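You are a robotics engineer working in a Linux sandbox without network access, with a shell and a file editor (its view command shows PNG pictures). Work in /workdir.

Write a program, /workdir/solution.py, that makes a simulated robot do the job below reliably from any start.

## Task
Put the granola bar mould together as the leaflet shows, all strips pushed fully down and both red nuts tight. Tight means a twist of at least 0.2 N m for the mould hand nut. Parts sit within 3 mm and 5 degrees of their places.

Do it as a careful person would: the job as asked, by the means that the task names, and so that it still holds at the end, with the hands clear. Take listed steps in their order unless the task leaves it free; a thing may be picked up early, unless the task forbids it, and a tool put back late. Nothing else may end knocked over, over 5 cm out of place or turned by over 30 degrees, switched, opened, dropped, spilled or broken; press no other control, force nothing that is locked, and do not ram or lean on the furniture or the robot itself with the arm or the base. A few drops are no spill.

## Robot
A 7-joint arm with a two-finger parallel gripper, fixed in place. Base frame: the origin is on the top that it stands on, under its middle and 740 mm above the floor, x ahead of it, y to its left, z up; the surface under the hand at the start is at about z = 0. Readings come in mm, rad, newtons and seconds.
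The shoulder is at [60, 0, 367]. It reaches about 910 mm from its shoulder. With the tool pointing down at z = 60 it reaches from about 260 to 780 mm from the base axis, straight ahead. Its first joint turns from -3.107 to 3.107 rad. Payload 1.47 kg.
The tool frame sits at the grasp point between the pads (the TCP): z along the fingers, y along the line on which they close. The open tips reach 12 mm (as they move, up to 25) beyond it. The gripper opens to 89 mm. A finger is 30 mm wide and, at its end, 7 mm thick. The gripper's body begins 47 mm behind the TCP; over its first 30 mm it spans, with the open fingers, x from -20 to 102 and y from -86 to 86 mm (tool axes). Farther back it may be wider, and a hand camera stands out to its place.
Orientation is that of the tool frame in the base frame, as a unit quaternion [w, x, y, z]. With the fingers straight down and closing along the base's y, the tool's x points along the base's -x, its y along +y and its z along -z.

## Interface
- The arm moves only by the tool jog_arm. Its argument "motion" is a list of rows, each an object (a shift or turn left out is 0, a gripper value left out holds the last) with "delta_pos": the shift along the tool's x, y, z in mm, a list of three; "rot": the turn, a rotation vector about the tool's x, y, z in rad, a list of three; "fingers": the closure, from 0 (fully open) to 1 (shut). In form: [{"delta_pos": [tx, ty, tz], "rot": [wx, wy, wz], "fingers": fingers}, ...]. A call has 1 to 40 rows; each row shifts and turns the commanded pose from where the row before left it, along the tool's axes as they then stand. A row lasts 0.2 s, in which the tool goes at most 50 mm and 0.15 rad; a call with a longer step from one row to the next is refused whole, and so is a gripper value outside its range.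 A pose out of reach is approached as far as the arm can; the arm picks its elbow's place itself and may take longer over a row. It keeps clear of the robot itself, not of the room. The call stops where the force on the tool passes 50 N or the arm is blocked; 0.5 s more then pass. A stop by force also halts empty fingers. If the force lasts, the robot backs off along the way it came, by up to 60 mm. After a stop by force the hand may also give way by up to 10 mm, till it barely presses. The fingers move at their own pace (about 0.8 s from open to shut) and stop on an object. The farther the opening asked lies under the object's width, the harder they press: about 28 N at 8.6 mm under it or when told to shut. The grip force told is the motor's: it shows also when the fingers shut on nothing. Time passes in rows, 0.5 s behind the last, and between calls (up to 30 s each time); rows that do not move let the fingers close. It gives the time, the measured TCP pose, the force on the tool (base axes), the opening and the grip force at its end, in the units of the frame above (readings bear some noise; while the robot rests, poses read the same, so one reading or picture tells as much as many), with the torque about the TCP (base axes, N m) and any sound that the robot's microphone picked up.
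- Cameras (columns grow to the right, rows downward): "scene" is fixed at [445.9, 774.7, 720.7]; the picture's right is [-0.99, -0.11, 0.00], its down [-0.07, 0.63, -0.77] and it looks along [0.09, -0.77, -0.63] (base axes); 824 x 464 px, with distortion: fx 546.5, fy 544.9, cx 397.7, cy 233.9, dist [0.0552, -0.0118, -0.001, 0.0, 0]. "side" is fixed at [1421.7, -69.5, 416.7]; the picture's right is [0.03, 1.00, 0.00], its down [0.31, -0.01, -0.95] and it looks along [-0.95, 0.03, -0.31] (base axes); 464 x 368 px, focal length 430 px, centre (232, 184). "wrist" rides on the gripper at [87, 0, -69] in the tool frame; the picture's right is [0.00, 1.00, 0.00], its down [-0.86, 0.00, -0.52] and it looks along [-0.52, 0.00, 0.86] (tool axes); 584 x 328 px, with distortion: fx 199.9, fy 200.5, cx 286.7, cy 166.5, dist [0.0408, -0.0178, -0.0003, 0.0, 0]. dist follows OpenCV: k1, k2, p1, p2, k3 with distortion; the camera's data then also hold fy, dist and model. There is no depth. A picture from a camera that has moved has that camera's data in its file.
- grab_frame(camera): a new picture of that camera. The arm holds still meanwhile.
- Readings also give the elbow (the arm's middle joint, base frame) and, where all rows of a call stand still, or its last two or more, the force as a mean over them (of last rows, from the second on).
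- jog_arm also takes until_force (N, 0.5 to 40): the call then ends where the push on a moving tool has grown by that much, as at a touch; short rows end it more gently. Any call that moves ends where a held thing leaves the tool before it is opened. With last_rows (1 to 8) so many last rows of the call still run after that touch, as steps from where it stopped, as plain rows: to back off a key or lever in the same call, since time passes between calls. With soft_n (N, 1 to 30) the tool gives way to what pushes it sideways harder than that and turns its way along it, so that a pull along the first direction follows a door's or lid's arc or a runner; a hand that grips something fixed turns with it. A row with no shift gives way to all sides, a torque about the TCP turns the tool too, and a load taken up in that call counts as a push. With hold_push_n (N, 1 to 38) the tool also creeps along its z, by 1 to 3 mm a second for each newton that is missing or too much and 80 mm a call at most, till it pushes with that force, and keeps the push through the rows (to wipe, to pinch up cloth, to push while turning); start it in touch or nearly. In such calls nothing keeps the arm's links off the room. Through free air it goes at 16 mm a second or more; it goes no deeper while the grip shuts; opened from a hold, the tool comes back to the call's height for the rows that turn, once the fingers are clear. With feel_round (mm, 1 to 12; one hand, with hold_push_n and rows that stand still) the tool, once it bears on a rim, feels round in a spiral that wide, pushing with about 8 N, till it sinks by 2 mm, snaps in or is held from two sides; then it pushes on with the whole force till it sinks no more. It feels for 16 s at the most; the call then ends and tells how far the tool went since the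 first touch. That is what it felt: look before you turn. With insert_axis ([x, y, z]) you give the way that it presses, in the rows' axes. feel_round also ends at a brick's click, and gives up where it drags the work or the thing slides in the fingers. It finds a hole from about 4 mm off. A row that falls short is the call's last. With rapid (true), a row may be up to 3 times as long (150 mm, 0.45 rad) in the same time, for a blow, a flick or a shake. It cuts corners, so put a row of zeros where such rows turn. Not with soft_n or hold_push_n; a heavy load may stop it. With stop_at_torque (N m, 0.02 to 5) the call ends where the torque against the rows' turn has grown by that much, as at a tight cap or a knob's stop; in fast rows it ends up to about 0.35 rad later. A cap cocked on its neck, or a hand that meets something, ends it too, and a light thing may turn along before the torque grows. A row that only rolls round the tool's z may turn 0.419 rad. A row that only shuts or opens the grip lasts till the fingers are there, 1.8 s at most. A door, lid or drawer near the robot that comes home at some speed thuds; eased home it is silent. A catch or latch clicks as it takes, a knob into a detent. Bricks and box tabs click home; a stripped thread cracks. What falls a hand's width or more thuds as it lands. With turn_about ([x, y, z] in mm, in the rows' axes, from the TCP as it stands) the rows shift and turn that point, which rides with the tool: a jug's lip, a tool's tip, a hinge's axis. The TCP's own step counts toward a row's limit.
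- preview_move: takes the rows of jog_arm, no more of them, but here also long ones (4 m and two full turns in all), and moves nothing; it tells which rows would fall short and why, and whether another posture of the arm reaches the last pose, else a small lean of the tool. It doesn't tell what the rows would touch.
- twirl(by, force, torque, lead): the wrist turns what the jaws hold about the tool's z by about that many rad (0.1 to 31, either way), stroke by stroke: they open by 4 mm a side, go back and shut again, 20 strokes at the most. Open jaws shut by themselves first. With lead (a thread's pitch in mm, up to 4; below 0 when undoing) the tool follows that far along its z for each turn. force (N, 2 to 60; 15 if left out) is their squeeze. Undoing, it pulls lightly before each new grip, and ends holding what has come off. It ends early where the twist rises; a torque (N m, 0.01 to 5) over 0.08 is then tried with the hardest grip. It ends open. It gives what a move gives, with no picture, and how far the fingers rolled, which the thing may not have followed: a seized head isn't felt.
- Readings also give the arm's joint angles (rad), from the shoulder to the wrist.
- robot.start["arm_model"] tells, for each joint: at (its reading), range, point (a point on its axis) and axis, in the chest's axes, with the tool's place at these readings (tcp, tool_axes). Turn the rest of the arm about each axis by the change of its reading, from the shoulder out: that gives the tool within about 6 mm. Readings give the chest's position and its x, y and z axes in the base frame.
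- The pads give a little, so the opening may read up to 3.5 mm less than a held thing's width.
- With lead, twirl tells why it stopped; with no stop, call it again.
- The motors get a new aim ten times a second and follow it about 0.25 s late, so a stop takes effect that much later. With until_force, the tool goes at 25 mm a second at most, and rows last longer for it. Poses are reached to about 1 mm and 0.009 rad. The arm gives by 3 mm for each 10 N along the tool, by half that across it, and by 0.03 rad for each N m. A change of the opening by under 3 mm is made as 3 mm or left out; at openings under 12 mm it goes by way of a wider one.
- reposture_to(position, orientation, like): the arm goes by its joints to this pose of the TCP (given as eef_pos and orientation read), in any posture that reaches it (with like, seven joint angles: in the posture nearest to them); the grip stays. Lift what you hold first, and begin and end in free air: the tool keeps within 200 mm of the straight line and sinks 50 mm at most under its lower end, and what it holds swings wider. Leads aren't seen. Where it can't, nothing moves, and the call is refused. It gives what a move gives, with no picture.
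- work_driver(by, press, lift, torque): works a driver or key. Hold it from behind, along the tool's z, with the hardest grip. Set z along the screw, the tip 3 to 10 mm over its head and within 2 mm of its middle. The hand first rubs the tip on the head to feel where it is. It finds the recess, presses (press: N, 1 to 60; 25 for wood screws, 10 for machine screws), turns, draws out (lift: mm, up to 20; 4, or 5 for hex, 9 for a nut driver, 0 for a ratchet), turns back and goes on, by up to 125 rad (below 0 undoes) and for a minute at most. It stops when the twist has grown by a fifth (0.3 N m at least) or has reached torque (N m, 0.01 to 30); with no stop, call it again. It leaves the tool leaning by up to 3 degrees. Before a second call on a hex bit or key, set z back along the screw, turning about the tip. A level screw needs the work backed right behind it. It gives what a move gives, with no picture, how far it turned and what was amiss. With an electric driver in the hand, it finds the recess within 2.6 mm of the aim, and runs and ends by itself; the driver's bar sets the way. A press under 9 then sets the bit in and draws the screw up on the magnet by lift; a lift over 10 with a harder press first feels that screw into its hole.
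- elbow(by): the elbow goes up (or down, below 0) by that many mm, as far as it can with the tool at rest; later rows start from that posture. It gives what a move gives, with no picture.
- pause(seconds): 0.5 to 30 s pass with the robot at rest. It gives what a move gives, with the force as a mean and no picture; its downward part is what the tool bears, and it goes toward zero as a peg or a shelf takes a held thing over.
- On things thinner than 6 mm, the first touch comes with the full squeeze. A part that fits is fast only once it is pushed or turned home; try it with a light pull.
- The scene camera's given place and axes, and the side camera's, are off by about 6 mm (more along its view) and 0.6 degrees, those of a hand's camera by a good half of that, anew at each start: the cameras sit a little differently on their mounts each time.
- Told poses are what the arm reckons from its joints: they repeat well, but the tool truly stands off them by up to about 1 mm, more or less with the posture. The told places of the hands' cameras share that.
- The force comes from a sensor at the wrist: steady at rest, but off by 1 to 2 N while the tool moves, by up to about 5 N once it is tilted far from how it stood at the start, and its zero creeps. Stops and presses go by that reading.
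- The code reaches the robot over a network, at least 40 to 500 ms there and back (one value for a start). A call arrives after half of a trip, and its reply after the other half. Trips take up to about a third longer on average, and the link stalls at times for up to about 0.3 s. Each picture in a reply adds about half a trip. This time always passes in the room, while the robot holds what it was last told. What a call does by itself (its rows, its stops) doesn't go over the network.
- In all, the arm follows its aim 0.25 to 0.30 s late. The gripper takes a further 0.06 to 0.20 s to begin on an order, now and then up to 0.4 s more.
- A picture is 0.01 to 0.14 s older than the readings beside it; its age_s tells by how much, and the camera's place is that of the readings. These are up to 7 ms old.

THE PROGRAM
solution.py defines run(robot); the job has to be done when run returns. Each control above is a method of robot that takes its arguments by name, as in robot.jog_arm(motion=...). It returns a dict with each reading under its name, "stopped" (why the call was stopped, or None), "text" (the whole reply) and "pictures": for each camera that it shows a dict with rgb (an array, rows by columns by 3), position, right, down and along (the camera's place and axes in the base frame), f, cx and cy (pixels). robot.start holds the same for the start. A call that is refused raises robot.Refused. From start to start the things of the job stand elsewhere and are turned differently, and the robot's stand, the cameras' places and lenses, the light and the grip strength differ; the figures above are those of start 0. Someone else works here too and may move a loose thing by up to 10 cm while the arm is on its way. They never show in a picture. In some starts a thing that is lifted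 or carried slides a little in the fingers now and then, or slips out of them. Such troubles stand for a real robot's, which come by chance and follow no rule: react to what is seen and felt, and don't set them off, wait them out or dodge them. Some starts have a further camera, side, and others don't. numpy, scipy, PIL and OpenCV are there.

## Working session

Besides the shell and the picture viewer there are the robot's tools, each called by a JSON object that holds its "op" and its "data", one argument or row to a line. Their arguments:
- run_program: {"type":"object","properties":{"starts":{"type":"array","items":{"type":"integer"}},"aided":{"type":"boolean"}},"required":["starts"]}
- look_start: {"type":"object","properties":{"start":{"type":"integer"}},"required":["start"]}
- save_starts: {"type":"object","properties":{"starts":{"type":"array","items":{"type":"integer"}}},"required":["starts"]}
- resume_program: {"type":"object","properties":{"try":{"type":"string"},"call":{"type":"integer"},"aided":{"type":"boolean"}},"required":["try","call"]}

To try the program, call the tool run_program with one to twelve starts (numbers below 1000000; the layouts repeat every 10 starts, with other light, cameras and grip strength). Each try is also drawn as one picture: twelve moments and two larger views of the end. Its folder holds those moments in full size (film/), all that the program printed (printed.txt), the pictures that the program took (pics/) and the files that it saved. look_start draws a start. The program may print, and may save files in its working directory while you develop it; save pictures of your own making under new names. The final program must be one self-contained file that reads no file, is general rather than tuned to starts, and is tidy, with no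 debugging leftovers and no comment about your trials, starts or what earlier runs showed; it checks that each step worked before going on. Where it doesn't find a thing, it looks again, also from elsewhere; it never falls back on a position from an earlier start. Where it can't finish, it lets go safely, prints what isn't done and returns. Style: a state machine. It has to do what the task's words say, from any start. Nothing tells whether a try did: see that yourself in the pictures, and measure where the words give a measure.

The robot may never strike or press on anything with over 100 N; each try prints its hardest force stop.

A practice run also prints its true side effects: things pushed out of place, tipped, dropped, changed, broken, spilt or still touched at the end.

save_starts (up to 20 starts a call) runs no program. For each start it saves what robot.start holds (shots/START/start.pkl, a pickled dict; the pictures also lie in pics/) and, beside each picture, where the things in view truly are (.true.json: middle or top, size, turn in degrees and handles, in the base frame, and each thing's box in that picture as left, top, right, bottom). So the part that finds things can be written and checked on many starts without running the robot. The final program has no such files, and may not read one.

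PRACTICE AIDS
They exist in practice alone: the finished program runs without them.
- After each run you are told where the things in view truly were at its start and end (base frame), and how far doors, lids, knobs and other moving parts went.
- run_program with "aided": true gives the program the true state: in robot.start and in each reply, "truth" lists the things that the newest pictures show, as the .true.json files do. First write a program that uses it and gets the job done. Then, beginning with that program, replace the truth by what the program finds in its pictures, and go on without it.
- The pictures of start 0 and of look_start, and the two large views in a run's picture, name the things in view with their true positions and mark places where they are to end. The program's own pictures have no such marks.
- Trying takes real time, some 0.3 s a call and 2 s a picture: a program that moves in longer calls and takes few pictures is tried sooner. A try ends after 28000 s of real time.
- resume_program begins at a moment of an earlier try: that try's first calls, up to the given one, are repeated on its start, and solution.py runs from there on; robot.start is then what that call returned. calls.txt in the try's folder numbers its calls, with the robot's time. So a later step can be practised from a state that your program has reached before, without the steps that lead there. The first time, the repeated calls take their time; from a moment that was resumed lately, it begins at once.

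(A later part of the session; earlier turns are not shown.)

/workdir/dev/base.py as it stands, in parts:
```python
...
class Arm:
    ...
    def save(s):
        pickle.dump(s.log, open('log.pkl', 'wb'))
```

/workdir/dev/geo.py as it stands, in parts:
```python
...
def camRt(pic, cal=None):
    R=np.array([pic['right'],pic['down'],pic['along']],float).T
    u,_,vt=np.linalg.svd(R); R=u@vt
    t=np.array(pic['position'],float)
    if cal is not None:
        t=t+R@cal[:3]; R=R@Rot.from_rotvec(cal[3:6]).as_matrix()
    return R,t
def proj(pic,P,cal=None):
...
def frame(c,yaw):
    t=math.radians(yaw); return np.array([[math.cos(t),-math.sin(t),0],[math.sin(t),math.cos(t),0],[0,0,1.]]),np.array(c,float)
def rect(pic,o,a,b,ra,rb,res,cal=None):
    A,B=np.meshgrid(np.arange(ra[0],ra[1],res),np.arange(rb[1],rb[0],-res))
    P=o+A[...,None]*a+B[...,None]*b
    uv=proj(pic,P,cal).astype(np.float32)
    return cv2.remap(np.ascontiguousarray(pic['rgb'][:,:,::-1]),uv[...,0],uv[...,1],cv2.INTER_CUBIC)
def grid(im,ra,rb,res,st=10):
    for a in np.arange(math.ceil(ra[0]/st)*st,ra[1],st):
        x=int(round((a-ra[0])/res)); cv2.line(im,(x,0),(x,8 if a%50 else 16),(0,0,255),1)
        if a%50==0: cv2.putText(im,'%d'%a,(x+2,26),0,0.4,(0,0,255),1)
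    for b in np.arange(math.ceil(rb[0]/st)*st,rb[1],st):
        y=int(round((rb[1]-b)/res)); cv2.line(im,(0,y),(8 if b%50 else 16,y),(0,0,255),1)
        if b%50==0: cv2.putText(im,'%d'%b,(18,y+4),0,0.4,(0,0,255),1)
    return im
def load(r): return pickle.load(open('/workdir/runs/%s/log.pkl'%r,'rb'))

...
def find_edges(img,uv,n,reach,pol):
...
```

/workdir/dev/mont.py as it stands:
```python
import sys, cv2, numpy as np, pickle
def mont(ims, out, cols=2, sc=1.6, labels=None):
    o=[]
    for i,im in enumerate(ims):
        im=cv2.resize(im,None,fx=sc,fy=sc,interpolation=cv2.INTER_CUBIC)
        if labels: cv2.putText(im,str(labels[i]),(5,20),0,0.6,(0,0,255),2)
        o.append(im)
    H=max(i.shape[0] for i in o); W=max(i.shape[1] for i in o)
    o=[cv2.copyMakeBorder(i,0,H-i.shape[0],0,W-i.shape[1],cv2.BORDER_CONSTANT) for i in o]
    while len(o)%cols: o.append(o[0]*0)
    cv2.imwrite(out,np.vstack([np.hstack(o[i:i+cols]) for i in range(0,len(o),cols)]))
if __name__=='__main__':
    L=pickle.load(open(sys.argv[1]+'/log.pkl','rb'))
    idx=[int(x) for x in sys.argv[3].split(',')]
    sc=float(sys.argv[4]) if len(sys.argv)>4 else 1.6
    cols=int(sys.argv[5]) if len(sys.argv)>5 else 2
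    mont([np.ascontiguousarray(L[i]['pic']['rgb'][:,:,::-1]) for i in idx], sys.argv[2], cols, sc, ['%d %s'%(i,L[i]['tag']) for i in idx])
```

{"op": "run_program", "data": {
  "starts": [0]
}}

```text
start 0: the program ran to its end; ended at 101 s after 77 calls; force stops 0; side effects: none; picture: runs/005_start0/film.png
truly, at the start (base frame, mm): end wall middle [779.0, -174.0, 19.0], turned 132.0 degrees; bar divider middle [756.0, -195.0, 19.0], turned 132.0 degrees; end wall middle [733.0, -216.0, 19.0], turned 132.0 degrees; bar divider middle [710.0, -236.0, 19.0], turned 132.0 degrees; bar divider middle [687.0, -257.0, 19.0], turned 132.0 degrees; bar divider middle [664.0, -278.0, 19.0], turned 132.0 degrees; long rail middle [641.0, -299.0, 22.0], turned 132.0 degrees; long rail middle [618.0, -319.0, 22.0], turned 132.0 degrees; long rail middle [595.0, -340.0, 22.0], turned 132.0 degrees; pressing plate middle [307.0, 192.0, 21.0], turned 140.0 degrees; clamp bar middle [225.0, 117.0, 20.0], turned 140.0 degrees; mould hand nut middle [404.0, 239.0, 14.0], turned 140.0 degrees; mould hand nut middle [335.0, 296.0, 14.0], turned 140.0 degrees; bar mould slab middle [463.0, -74.0, 53.0], turned 135.0 degrees; bar mould leaflet middle [283.0, -246.0, 133.0], turned 137.0 degrees; bar mould fittings tray middle [283.0, 186.0, 8.0], turned 140.0 degrees
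truly, at the end (base frame, mm): end wall middle [779.0, -174.0, 19.0], turned 132.0 degrees; bar divider middle [756.0, -195.0, 19.0], turned 132.0 degrees; end wall middle [733.0, -216.0, 19.0], turned 132.0 degrees; bar divider middle [710.0, -236.0, 19.0], turned 132.0 degrees; bar divider middle [687.0, -257.0, 19.0], turned 132.0 degrees; bar divider middle [664.0, -278.0, 19.0], turned 132.0 degrees; long rail middle [641.0, -299.0, 22.0], turned 132.0 degrees; long rail middle [618.0, -319.0, 22.0], turned 132.0 degrees; long rail middle [595.0, -340.0, 22.0], turned 132.0 degrees; pressing plate middle [307.0, 192.0, 21.0], turned 140.0 degrees; clamp bar middle [225.0, 117.0, 20.0], turned 140.0 degrees; mould hand nut middle [404.0, 239.0, 14.0], turned 140.0 degrees; mould hand nut middle [335.0, 296.0, 14.0], turned 140.0 degrees; bar mould slab middle [463.0, -74.0, 53.0], turned 135.0 degrees; bar mould leaflet middle [283.0, -246.0, 133.0], turned 137.0 degrees; bar mould parts tray middle [687.0, -257.0, 7.0], turned 132.0 degrees
49.6 None []
[-0.293, 0.744, -0.098, 1.403, 0.082, 0.998, 0.428] [284.9, -72.9, 548.1]
go [ 612.7 -323.9  180. ] err [-0.59  0.41 -0.1 ] [ 0.0012  0.0026 -0.0029] F [0.3, -0.2, 0.3] w 88.8 t 54.6 None []
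[-0.23, 0.778, -0.417, 1.407, 0.337, 1.028, 1.695] [289.0, -75.9, 541.9]
go [ 605.3 -330.6   70. ] err [0.25 0.1  0.5 ] [-0.0007  0.0019 -0.001 ] F [-0.1, -0.2, 0.1] w 88.8 t 58.4 None []
[-0.274, 0.96, -0.363, 1.424, 0.401, 0.834, 1.644] [313.1, -89.9, 494.9]
go [ 563.6 -314.3   70. ] err [-0.53  0.06 -0.9 ] [-0.0007  0.0019 -0.001 ] F [-0.2, 0.0, 0.3] w 88.8 t 61.8 None []
[-0.237, 0.833, -0.37, 1.672, 0.417, 0.717, 1.595] [298.0, -77.2, 528.1]
go [ 617.2 -373.7   70. ] err [1.54 0.41 0.1 ] [ 0.0033 -0.003   0.0079] F [0.5, 0.0, 0.8] w 88.8 t 64.6 None []
[-0.363, 1.075, -0.358, 1.199, 0.398, 0.929, 1.62] [316.0, -117.2, 463.1]
go [ 590.4 -344.    60. ] err [0.51 0.09 1.  ] [ 0.001   0.0008 -0.0018] F [-0.1, -0.4, -0.1] w 88.8 t 68.0 None []
[-0.628, 0.916, -0.075, 1.511, 0.728, 0.784, 1.194] [272.0, -158.0, 504.1]
go [ 642.4 -297.1  180. ] err [-2.11 -0.95 -1.4 ] [-0.004   0.0049 -0.001 ] F [-0.9, -0.9, -0.2] w 88.8 t 71.3 None []
[-0.216, 0.822, -0.374, 1.319, 0.307, 1.058, 1.777] [298.0, -71.9, 531.1]
go [ 642.4 -297.1  180. ] err [-0.51 -0.25  0.  ] [-0.0018  0.0008 -0.0001] F [0.2, -0.2, 0.2] w 88.8 t 76.1 None []
[-0.41, 0.787, -0.089, 1.328, 0.072, 1.03, 0.33] [282.1, -102.1, 536.9]
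go [463. -74. 200.] err [ 0.2 -1.   0.6] [0.0045 0.0003 0.0058] F [0.1, -0.4, 0.0] w 88.8 t 80.6 None []
[-0.161, 0.007, -0.024, 2.435, 0.007, 0.7, 0.59] [114.0, -10.1, 660.1]
go [463. -74. 200.] err [-0.3  0.7 -0.3] [-0.001   0.002  -0.0039] F [-0.2, -0.6, 0.0] w 88.8 t 84.8 None []
[-0.255, -0.106, 0.091, 2.674, -0.859, 0.323, 1.414] [81.0, -1.0, 664.0]
go [463. -74. 200.] err [0.1 0.3 0.7] [ 0.0004 -0.0036  0.0039] F [-0.3, -0.2, 0.3] w 88.8 t 88.5 None []
[-0.206, 0.208, -0.063, 2.147, 0.202, 1.101, 0.393] [169.0, -26.0, 643.0]
go [463. -74. 200.] err [-0.7 -0.4  0.3] [ 0.0015 -0.0017  0.003 ] F [0.0, -0.2, -0.2] w 88.8 t 91.7 None []
[-0.232, -0.059, -0.065, 2.578, 0.787, 0.55, -0.182] [92.9, -10.9, 663.0]
go [463. -74. 200.] err [ 0.6 -0.4 -0.9] [ 0.0012 -0.0008 -0.0035] F [-0.2, 0.0, 0.4] w 88.8 t 95.7 None []
[-0.103, 0.213, 0.079, 2.161, -0.363, 1.107, 0.986] [173.0, -6.7, 642.0]
go [463. -74. 200.] err [ 0.3 -0.1  0. ] [-0.0037  0.0015 -0.0005] F [-0.4, -0.2, 0.4] w 88.8 t 99.2 None []
[-0.225, 0.007, 0.044, 2.436, -0.007, 0.696, 0.611] [114.2, -10.2, 660.1]
```

```bash
cd /workdir; python3 dev/mont.py runs/005_start0 v/a.png 2,3,7,9,13,16
```

```text
(no output)
```

View /workdir/v/a.png

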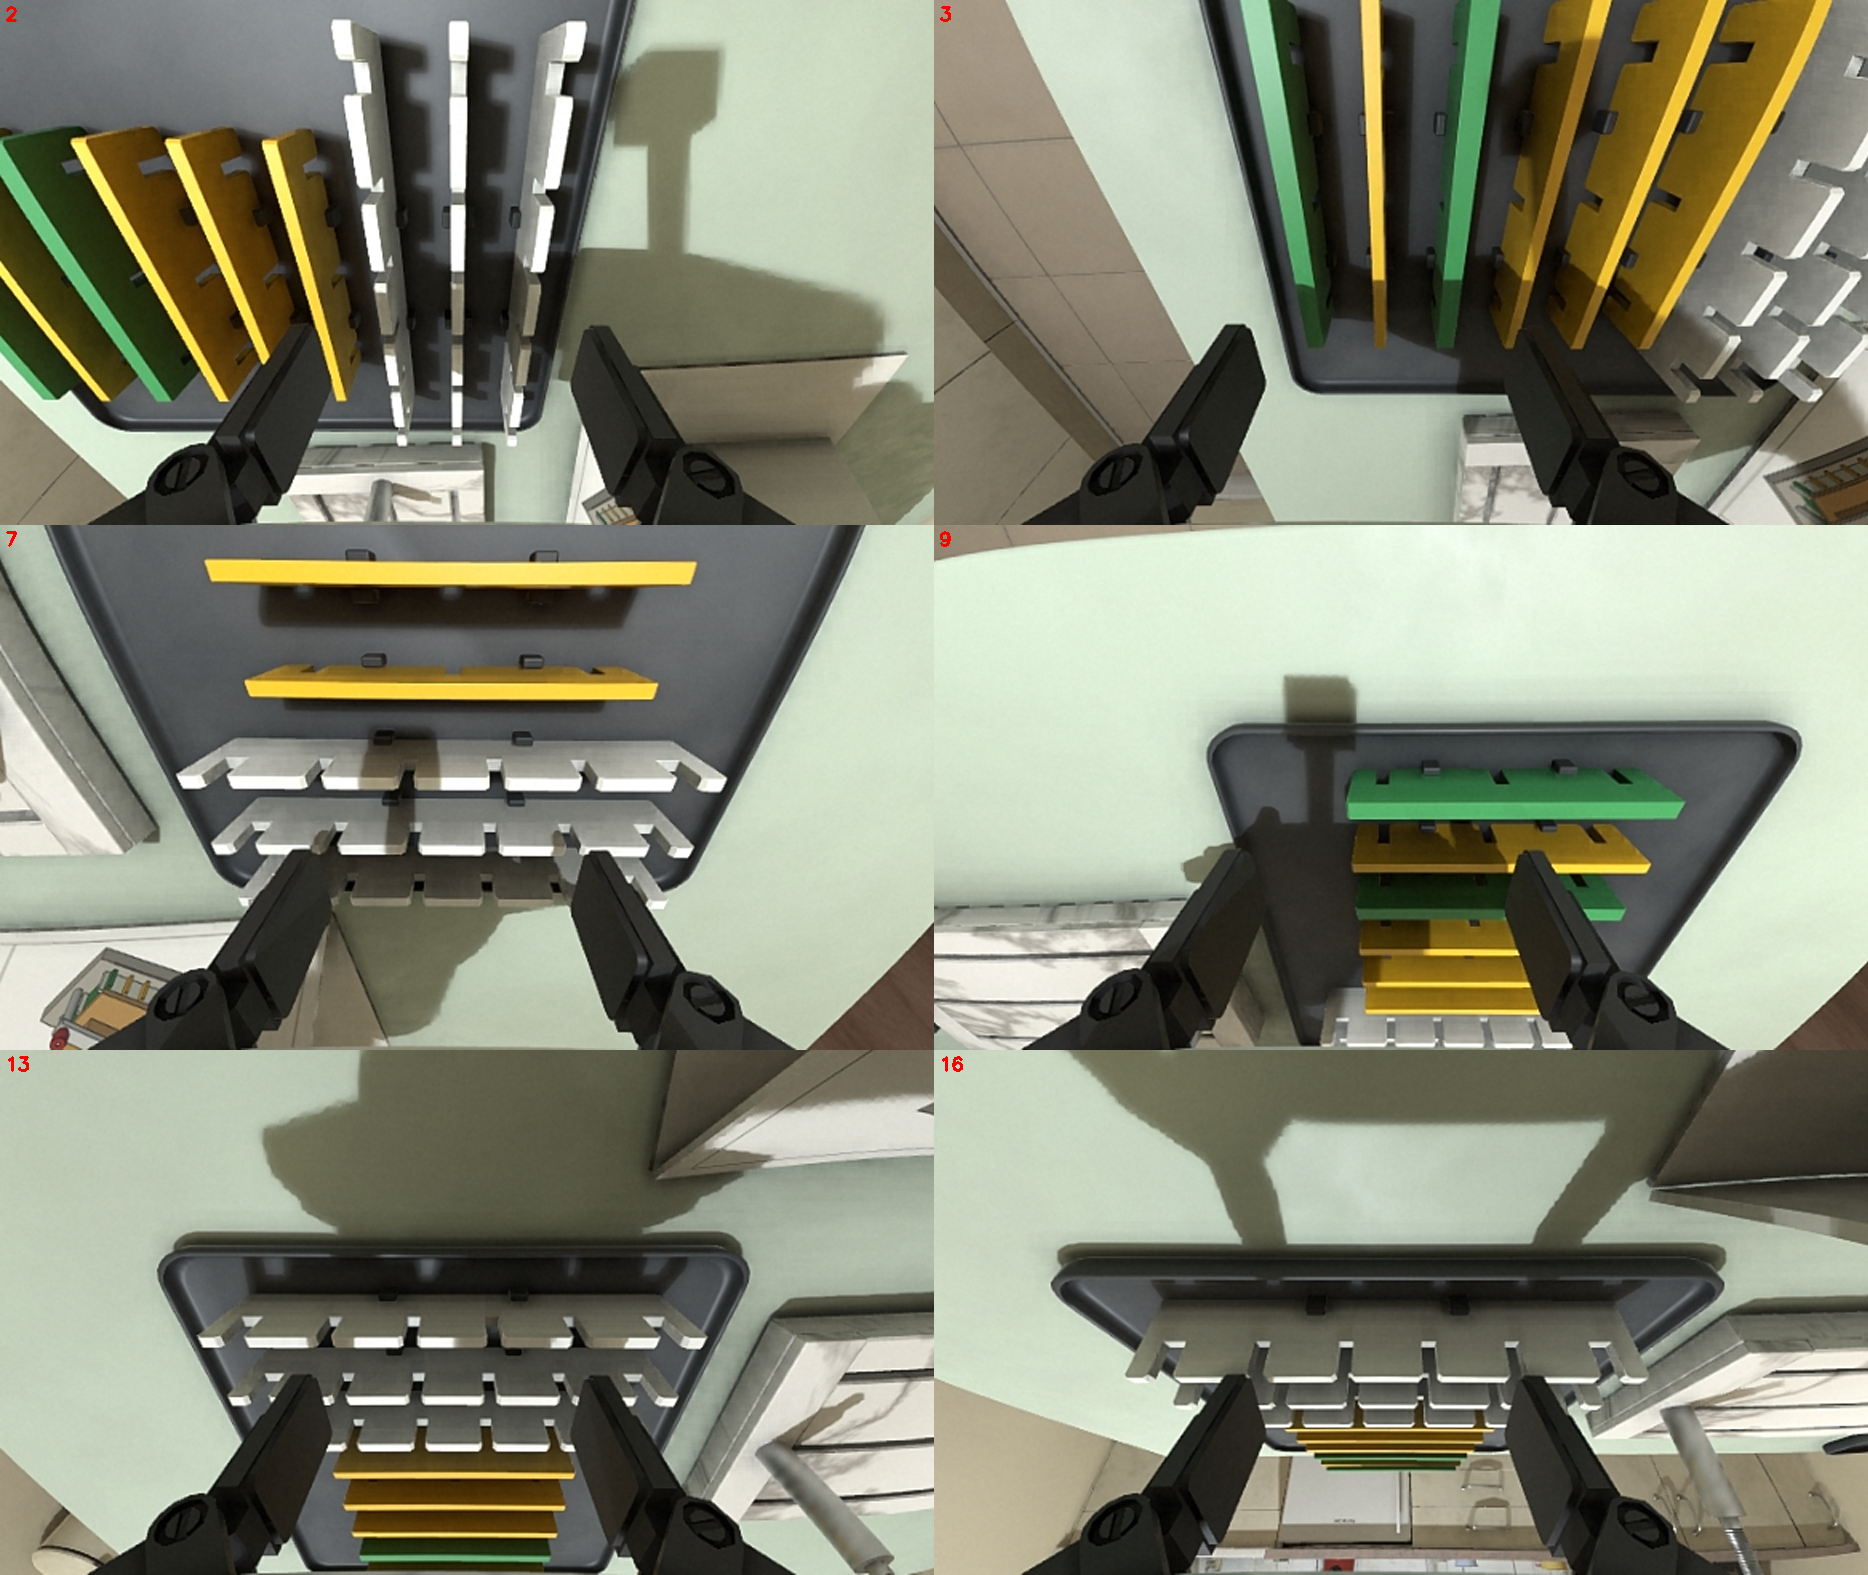

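```bash
cd /workdir/dev; cat > fit1.py <<'EOF'
from geo import *
L=load('003_start0'); L2=load('002_start0'); L5=load('005_start0')
E=[L[i] for i in (6,7,8,9,10,11,12,13,15,16,17,18)]+[L2[i] for i in (0,1,7,8,9,10,11)]+L5[19:]
names=['cx','cy','cz','rx','ry','rz','fs','x','y','yaw','h','pitch','gw','gl','hl','hw','bias','hg']
x0=np.array([2.3,0,3,0.002,0,-0.005,0,463.5,-73.4,135,20,52,3,98,125,75,0.,19])
def model(x):
    h,p,gw,gl,hl,hw=x[10:16]; P=[];N=[];K=[]; hg=x[17]
    s=np.linspace(-.96,.96,48)
    for c in (-p,0,p):
        for sg in (-1,1):
            P+=[np.stack([s*gl,s*0+c+sg*gw,s*0+hg],1)]; N+=[np.tile([0,sg,0],(len(s),1))]; K+=[0]*len(s)
            t=np.array([-1.2,0,1.2]); P+=[np.stack([t*0+sg*gl,c+t,t*0+h],1)]; N+=[np.tile([sg,0,0],(3,1))]; K+=[0]*3
    for sg in (-1,1):
        P+=[np.stack([s*hl,s*0+sg*hw,s*0+h],1)]; N+=[np.tile([0,-sg,0],(len(s),1))]; K+=[1]*len(s)
        P+=[np.stack([s*0+sg*hl,s*hw,s*0+h],1)]; N+=[np.tile([-sg,0,0],(len(s),1))]; K+=[1]*len(s)
    P=np.vstack(P);N=np.vstack(N).astype(float)
    F,o=frame([x[7],x[8],0],x[9])
    return P@F.T+o,N@F.T,np.array(K)
x=x0.copy()
for reach in (4,2.5,2,2):
    P,N,K=model(x); T=np.cross(N,[0,0,1]); obs=[]
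    for e in E:
        pic=e['pic']; uv=proj(pic,P,x[:7]); t=proj(pic,P+T*.5,x[:7])-uv; t/=np.linalg.norm(t,axis=1)[:,None]+1e-9
        n=np.stack([-t[:,1],t[:,0]],1); n*=np.sign(((proj(pic,P+N*.5,x[:7])-uv)*n).sum(1))[:,None]
        g=pic['rgb'].astype(np.float32).mean(2)
        C=camRt(pic,x[:7])[1]
        d,s=find_edges(g,uv,n,reach,np.ones(len(uv)))
        ok=(uv[:,0]>8)&(uv[:,0]<576)&(uv[:,1]>5)&(uv[:,1]<322)&(s>12)&((K==0)|(((C-P)*N).sum(1)>0))
        obs.append((ok,uv+d[:,None]*n,n))
    def res(x):
        P,N,K=model(x); r=[]
        for e,(ok,m,n) in zip(E,obs):
            r.append((((proj(e['pic'],P,x[:7])-m)*n).sum(1)-x[16])[ok])
        return np.concatenate(r+[np.ones(1000)*x[6]*100])
    s=least_squares(res,x,loss='cauchy',f_scale=reach/8,x_scale='jac'); x=s.x
    print(reach,np.median(np.abs(s.fun)),dict(zip(names,np.round(x,4).tolist())))
P,N,K=model(x)
for e,(ok,m,n) in list(zip(E,obs))[-8:]:
    def r1(y):
        z=x.copy(); z[7:11]+=y; z[17]+=y[3]; return (((proj(e['pic'],model(z)[0],x[:7])-m)*n).sum(1)-x[16])[ok]
    s=least_squares(r1,np.zeros(4),loss='cauchy',f_scale=.25)
    print(e['p'],s.x,np.median(np.abs(s.fun)),ok.sum())
np.save('/workdir/dev/cal0.npy',x)
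EOF
python3 fit1.py;  python3 - <<'EOF'
from geo import *
L=load('005_start0')
x=np.load('cal0.npy'); cal=x[:7]
F,o=frame([687,-257,0],132.2)
ims=[]
def G(e,o,a,b,ra,rb,res): 
    return grid(rect(e['pic'],o,a,b,ra,rb,res,cal),ra,rb,res,5)
ims.append(G(L[16],o+(124+2.5)*F[:,1],F[:,0],F[:,2],(-105,105),(0,46),0.12))
ims.append(G(L[14],o+(124+2.5)*F[:,1],F[:,0],F[:,2],(-105,105),(0,46),0.12))
ims.append(G(L[9],o+(-124-4)*F[:,1],F[:,0],F[:,2],(-105,105),(0,46),0.12))
ims.append(G(L[3],o+(0-2.5)*F[:,1],F[:,0],F[:,2],(-105,105),(0,46),0.12))
mont(ims,'../v/a.png',1,1)
EOF
```

```text
4 0.18971459810875183 {'cx': 2.4621, 'cy': 0.3798, 'cz': 1.2731, 'rx': 0.001, 'ry': 0.0003, 'rz': -0.0046, 'fs': 0.0003, 'x': 463.5469, 'y': -73.3702, 'yaw': 135.0939, 'h': 21.8153, 'pitch': 52.068, 'gw': 3.0116, 'gl': 98.0224, 'hl': 124.9334, 'hw': 74.7528, 'bias': -0.139, 'hg': 20.9479}
2.5 0.18179821631059695 {'cx': 2.5091, 'cy': 0.3513, 'cz': 1.2434, 'rx': 0.0008, 'ry': 0.0001, 'rz': -0.0046, 'fs': 0.0002, 'x': 463.5453, 'y': -73.3705, 'yaw': 135.0894, 'h': 21.867, 'pitch': 52.0683, 'gw': 3.0143, 'gl': 98.0156, 'hl': 124.9118, 'hw': 74.7592, 'bias': -0.13, 'hg': 20.9209}
2 0.1771677861647551 {'cx': 2.508, 'cy': 0.3407, 'cz': 1.2394, 'rx': 0.0008, 'ry': 0.0001, 'rz': -0.0046, 'fs': 0.0002, 'x': 463.5422, 'y': -73.3777, 'yaw': 135.0861, 'h': 21.8666, 'pitch': 52.0696, 'gw': 3.0145, 'gl': 98.0219, 'hl': 124.9115, 'hw': 74.7636, 'bias': -0.1252, 'hg': 20.8601}
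2 0.1769342274109123 {'cx': 2.5045, 'cy': 0.3405, 'cz': 1.2415, 'rx': 0.0008, 'ry': 0.0001, 'rz': -0.0046, 'fs': 0.0002, 'x': 463.5415, 'y': -73.3782, 'yaw': 135.0862, 'h': 21.8637, 'pitch': 52.0676, 'gw': 3.0112, 'gl': 98.0207, 'hl': 124.9136, 'hw': 74.765, 'bias': -0.1268, 'hg': 20.8578}
[463.7 -74.5 179.3] [-0.218  0.019 -0.031 -0.032] 0.14668089993079605 429
[440.1 -50.6 140.1] [-0.379  0.083  0.002 -0.225] 0.17903307764144089 374
[463.3 -74.8 200.6] [ 0.108  0.255 -0.022  0.197] 0.18022835528254383 432
[462.7 -73.5 199.8] [ 0.056  0.064 -0.06  -0.1  ] 0.19090500400305 480
[463.  -73.9 200.5] [ 0.007  0.25  -0.088 -0.051] 0.17130850304514755 344
[462.4 -74.1 200.2] [ 0.184 -0.312 -0.09   0.512] 0.16727343376045825 419
[463.5 -74.  199.4] [-0.154  0.071  0.001 -0.218] 0.16849472264696275 416
[463.3 -74.  200. ] [ 0.028  0.07  -0.039  0.11 ] 0.1534172162088074 431
```

View /workdir/v/a.png

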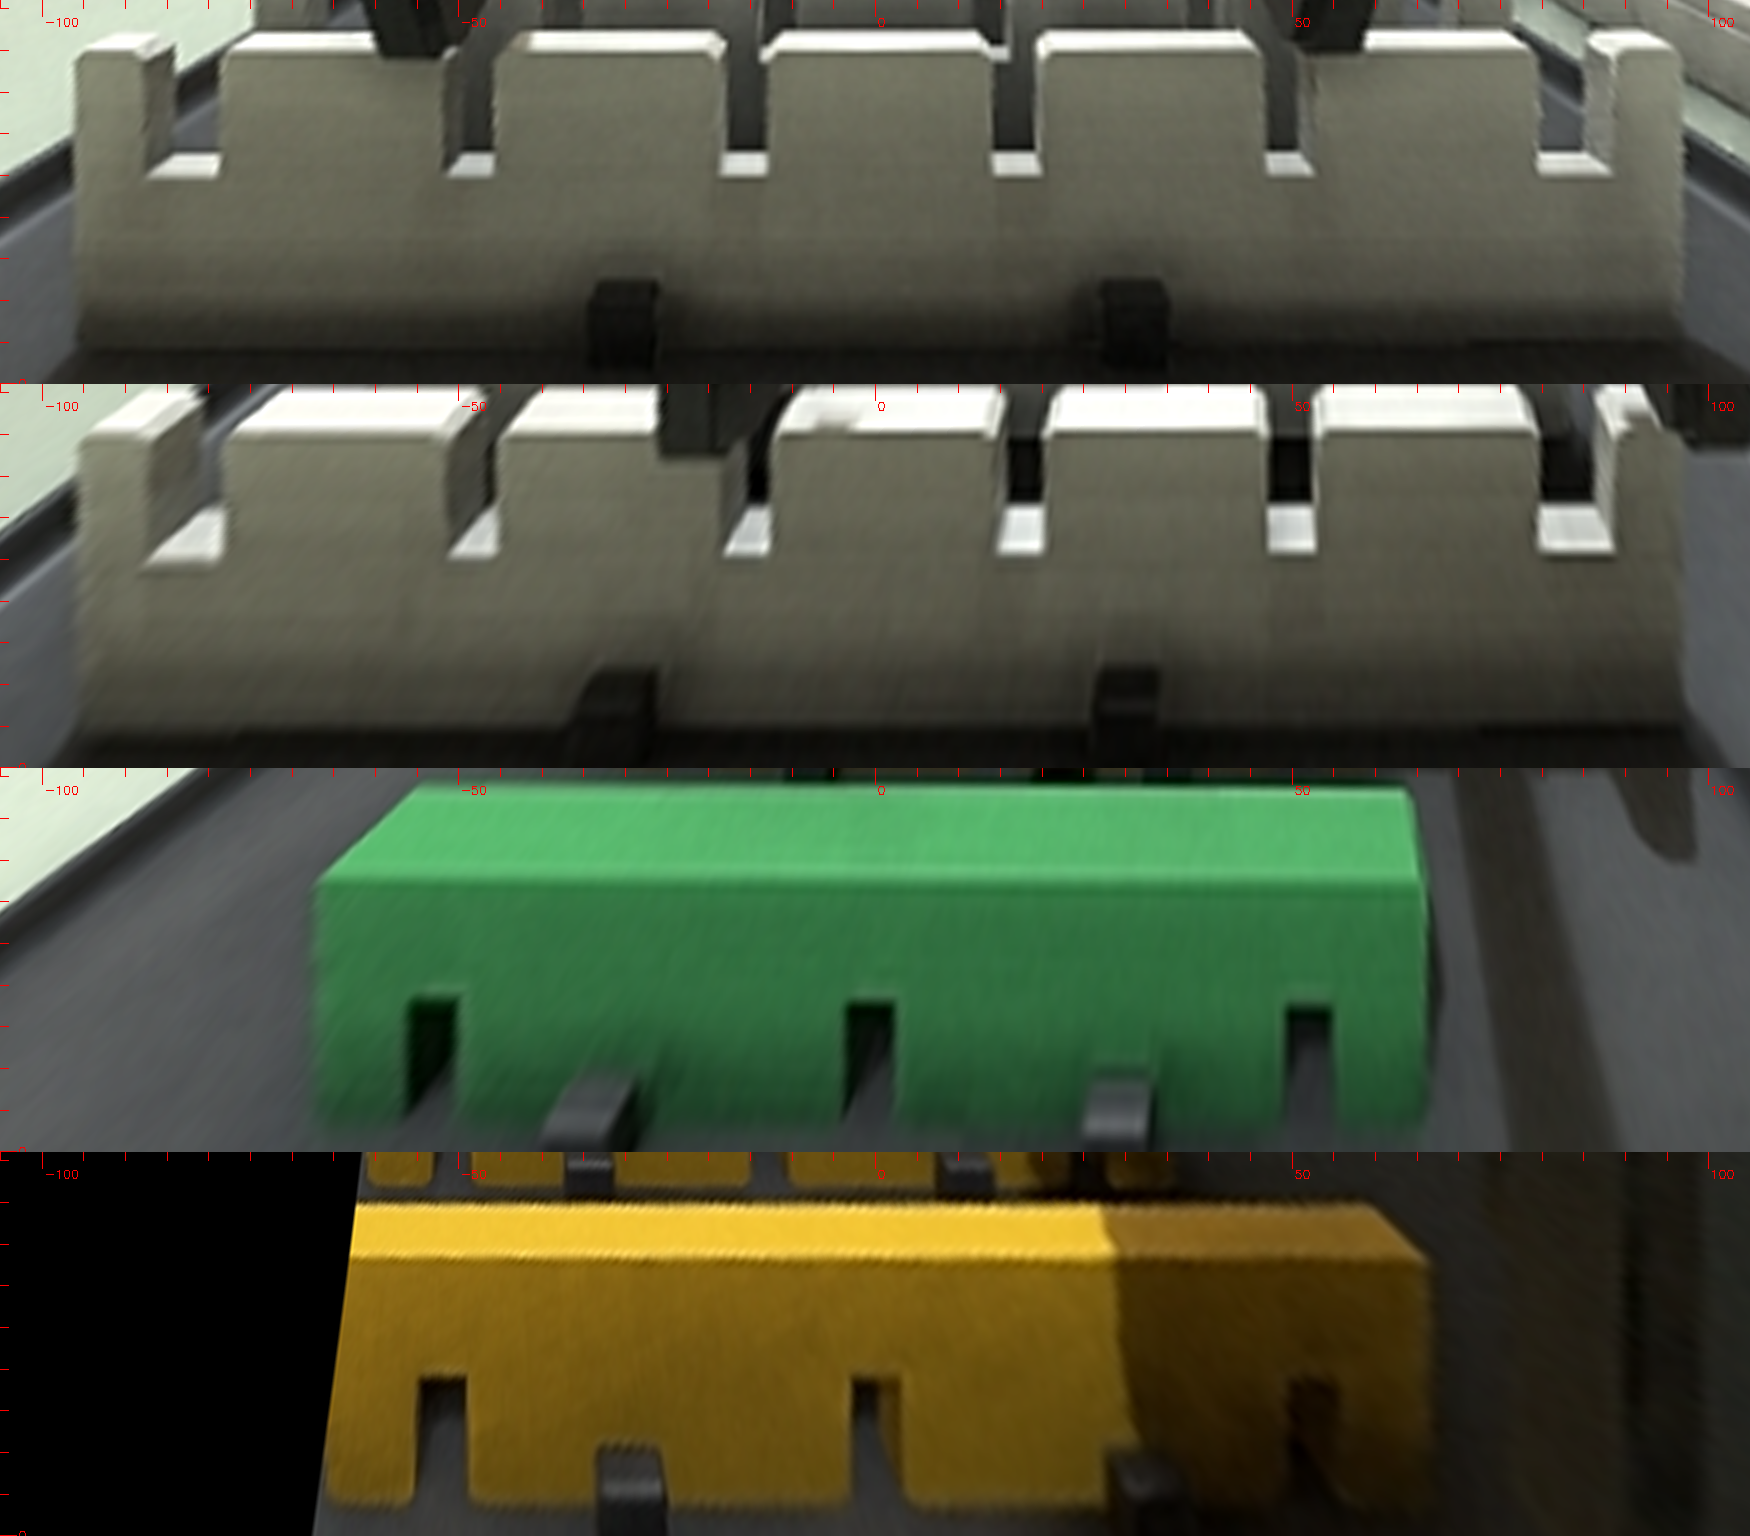

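```bash
cd /workdir/dev;  python3 - <<'EOF'
from geo import *
L=load('003_start0'); L2=load('002_start0')
x=np.load('cal0.npy'); cal=x[:7]
F,o=frame([307,192,0],140)
ims=[]
def G(e,o,a,b,ra,rb,res): 
    return grid(rect(e['pic'],o,a,b,ra,rb,res,cal),ra,rb,res,5)
ims.append(G(L[13],o-90*F[:,0],F[:,1],F[:,2],(-100,140),(-10,50),0.14))
ims.append(G(L[26],o-60*F[:,1],F[:,0],F[:,2],(-120,120),(-10,50),0.14))
ims.append(G(L[26],o-10*F[:,1],F[:,0],F[:,2],(-120,120),(-10,50),0.14))
ims.append(G(L[24],o+[0,0,37],F[:,0],F[:,1],(-120,120),(-30,30),0.14))
mont(ims,'../v/a.png',1,1)
ims=[]
F,o=frame([225,117,0],140)
ims.append(G(L[24],o+[0,0,24],F[:,0],F[:,1],(-130,130),(-25,25),0.15))
ims.append(G(L[14],o+[0,0,24],F[:,0],F[:,1],(-130,130),(-25,25),0.15))
F,o=frame([404,239,0],140)
ims.append(np.hstack([G(L[20],o+[0,0,24],F[:,0],F[:,1],(-20,20),(-20,20),0.1),G(L[21],o+[0,0,24],F[:,0],F[:,1],(-20,20),(-20,20),0.1),G(L[26],o+[0,0,24],F[:,0],F[:,1],(-20,20),(-20,20),0.1),G(L[14],o+[0,0,24],F[:,0],F[:,1],(-20,20),(-20,20),0.1)]))
F,o=frame([463.5,-73.4,0],135.05)
ims.append(np.hstack([G(L2[9],o,F[:,0],F[:,2],(-135,-85),(65,115),0.12),G(L2[9],o,F[:,0],F[:,2],(85,135),(65,115),0.12),G(L[13],o+110*F[:,0],F[:,1],F[:,2],(-25,25),(65,115),0.12),G(L[14],o+[0,0,106],F[:,0],F[:,1],(85,135),(-25,25),0.12)]))
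mont(ims,'../v/b.png',1,1)
EOF
```

```text
(no output)
```

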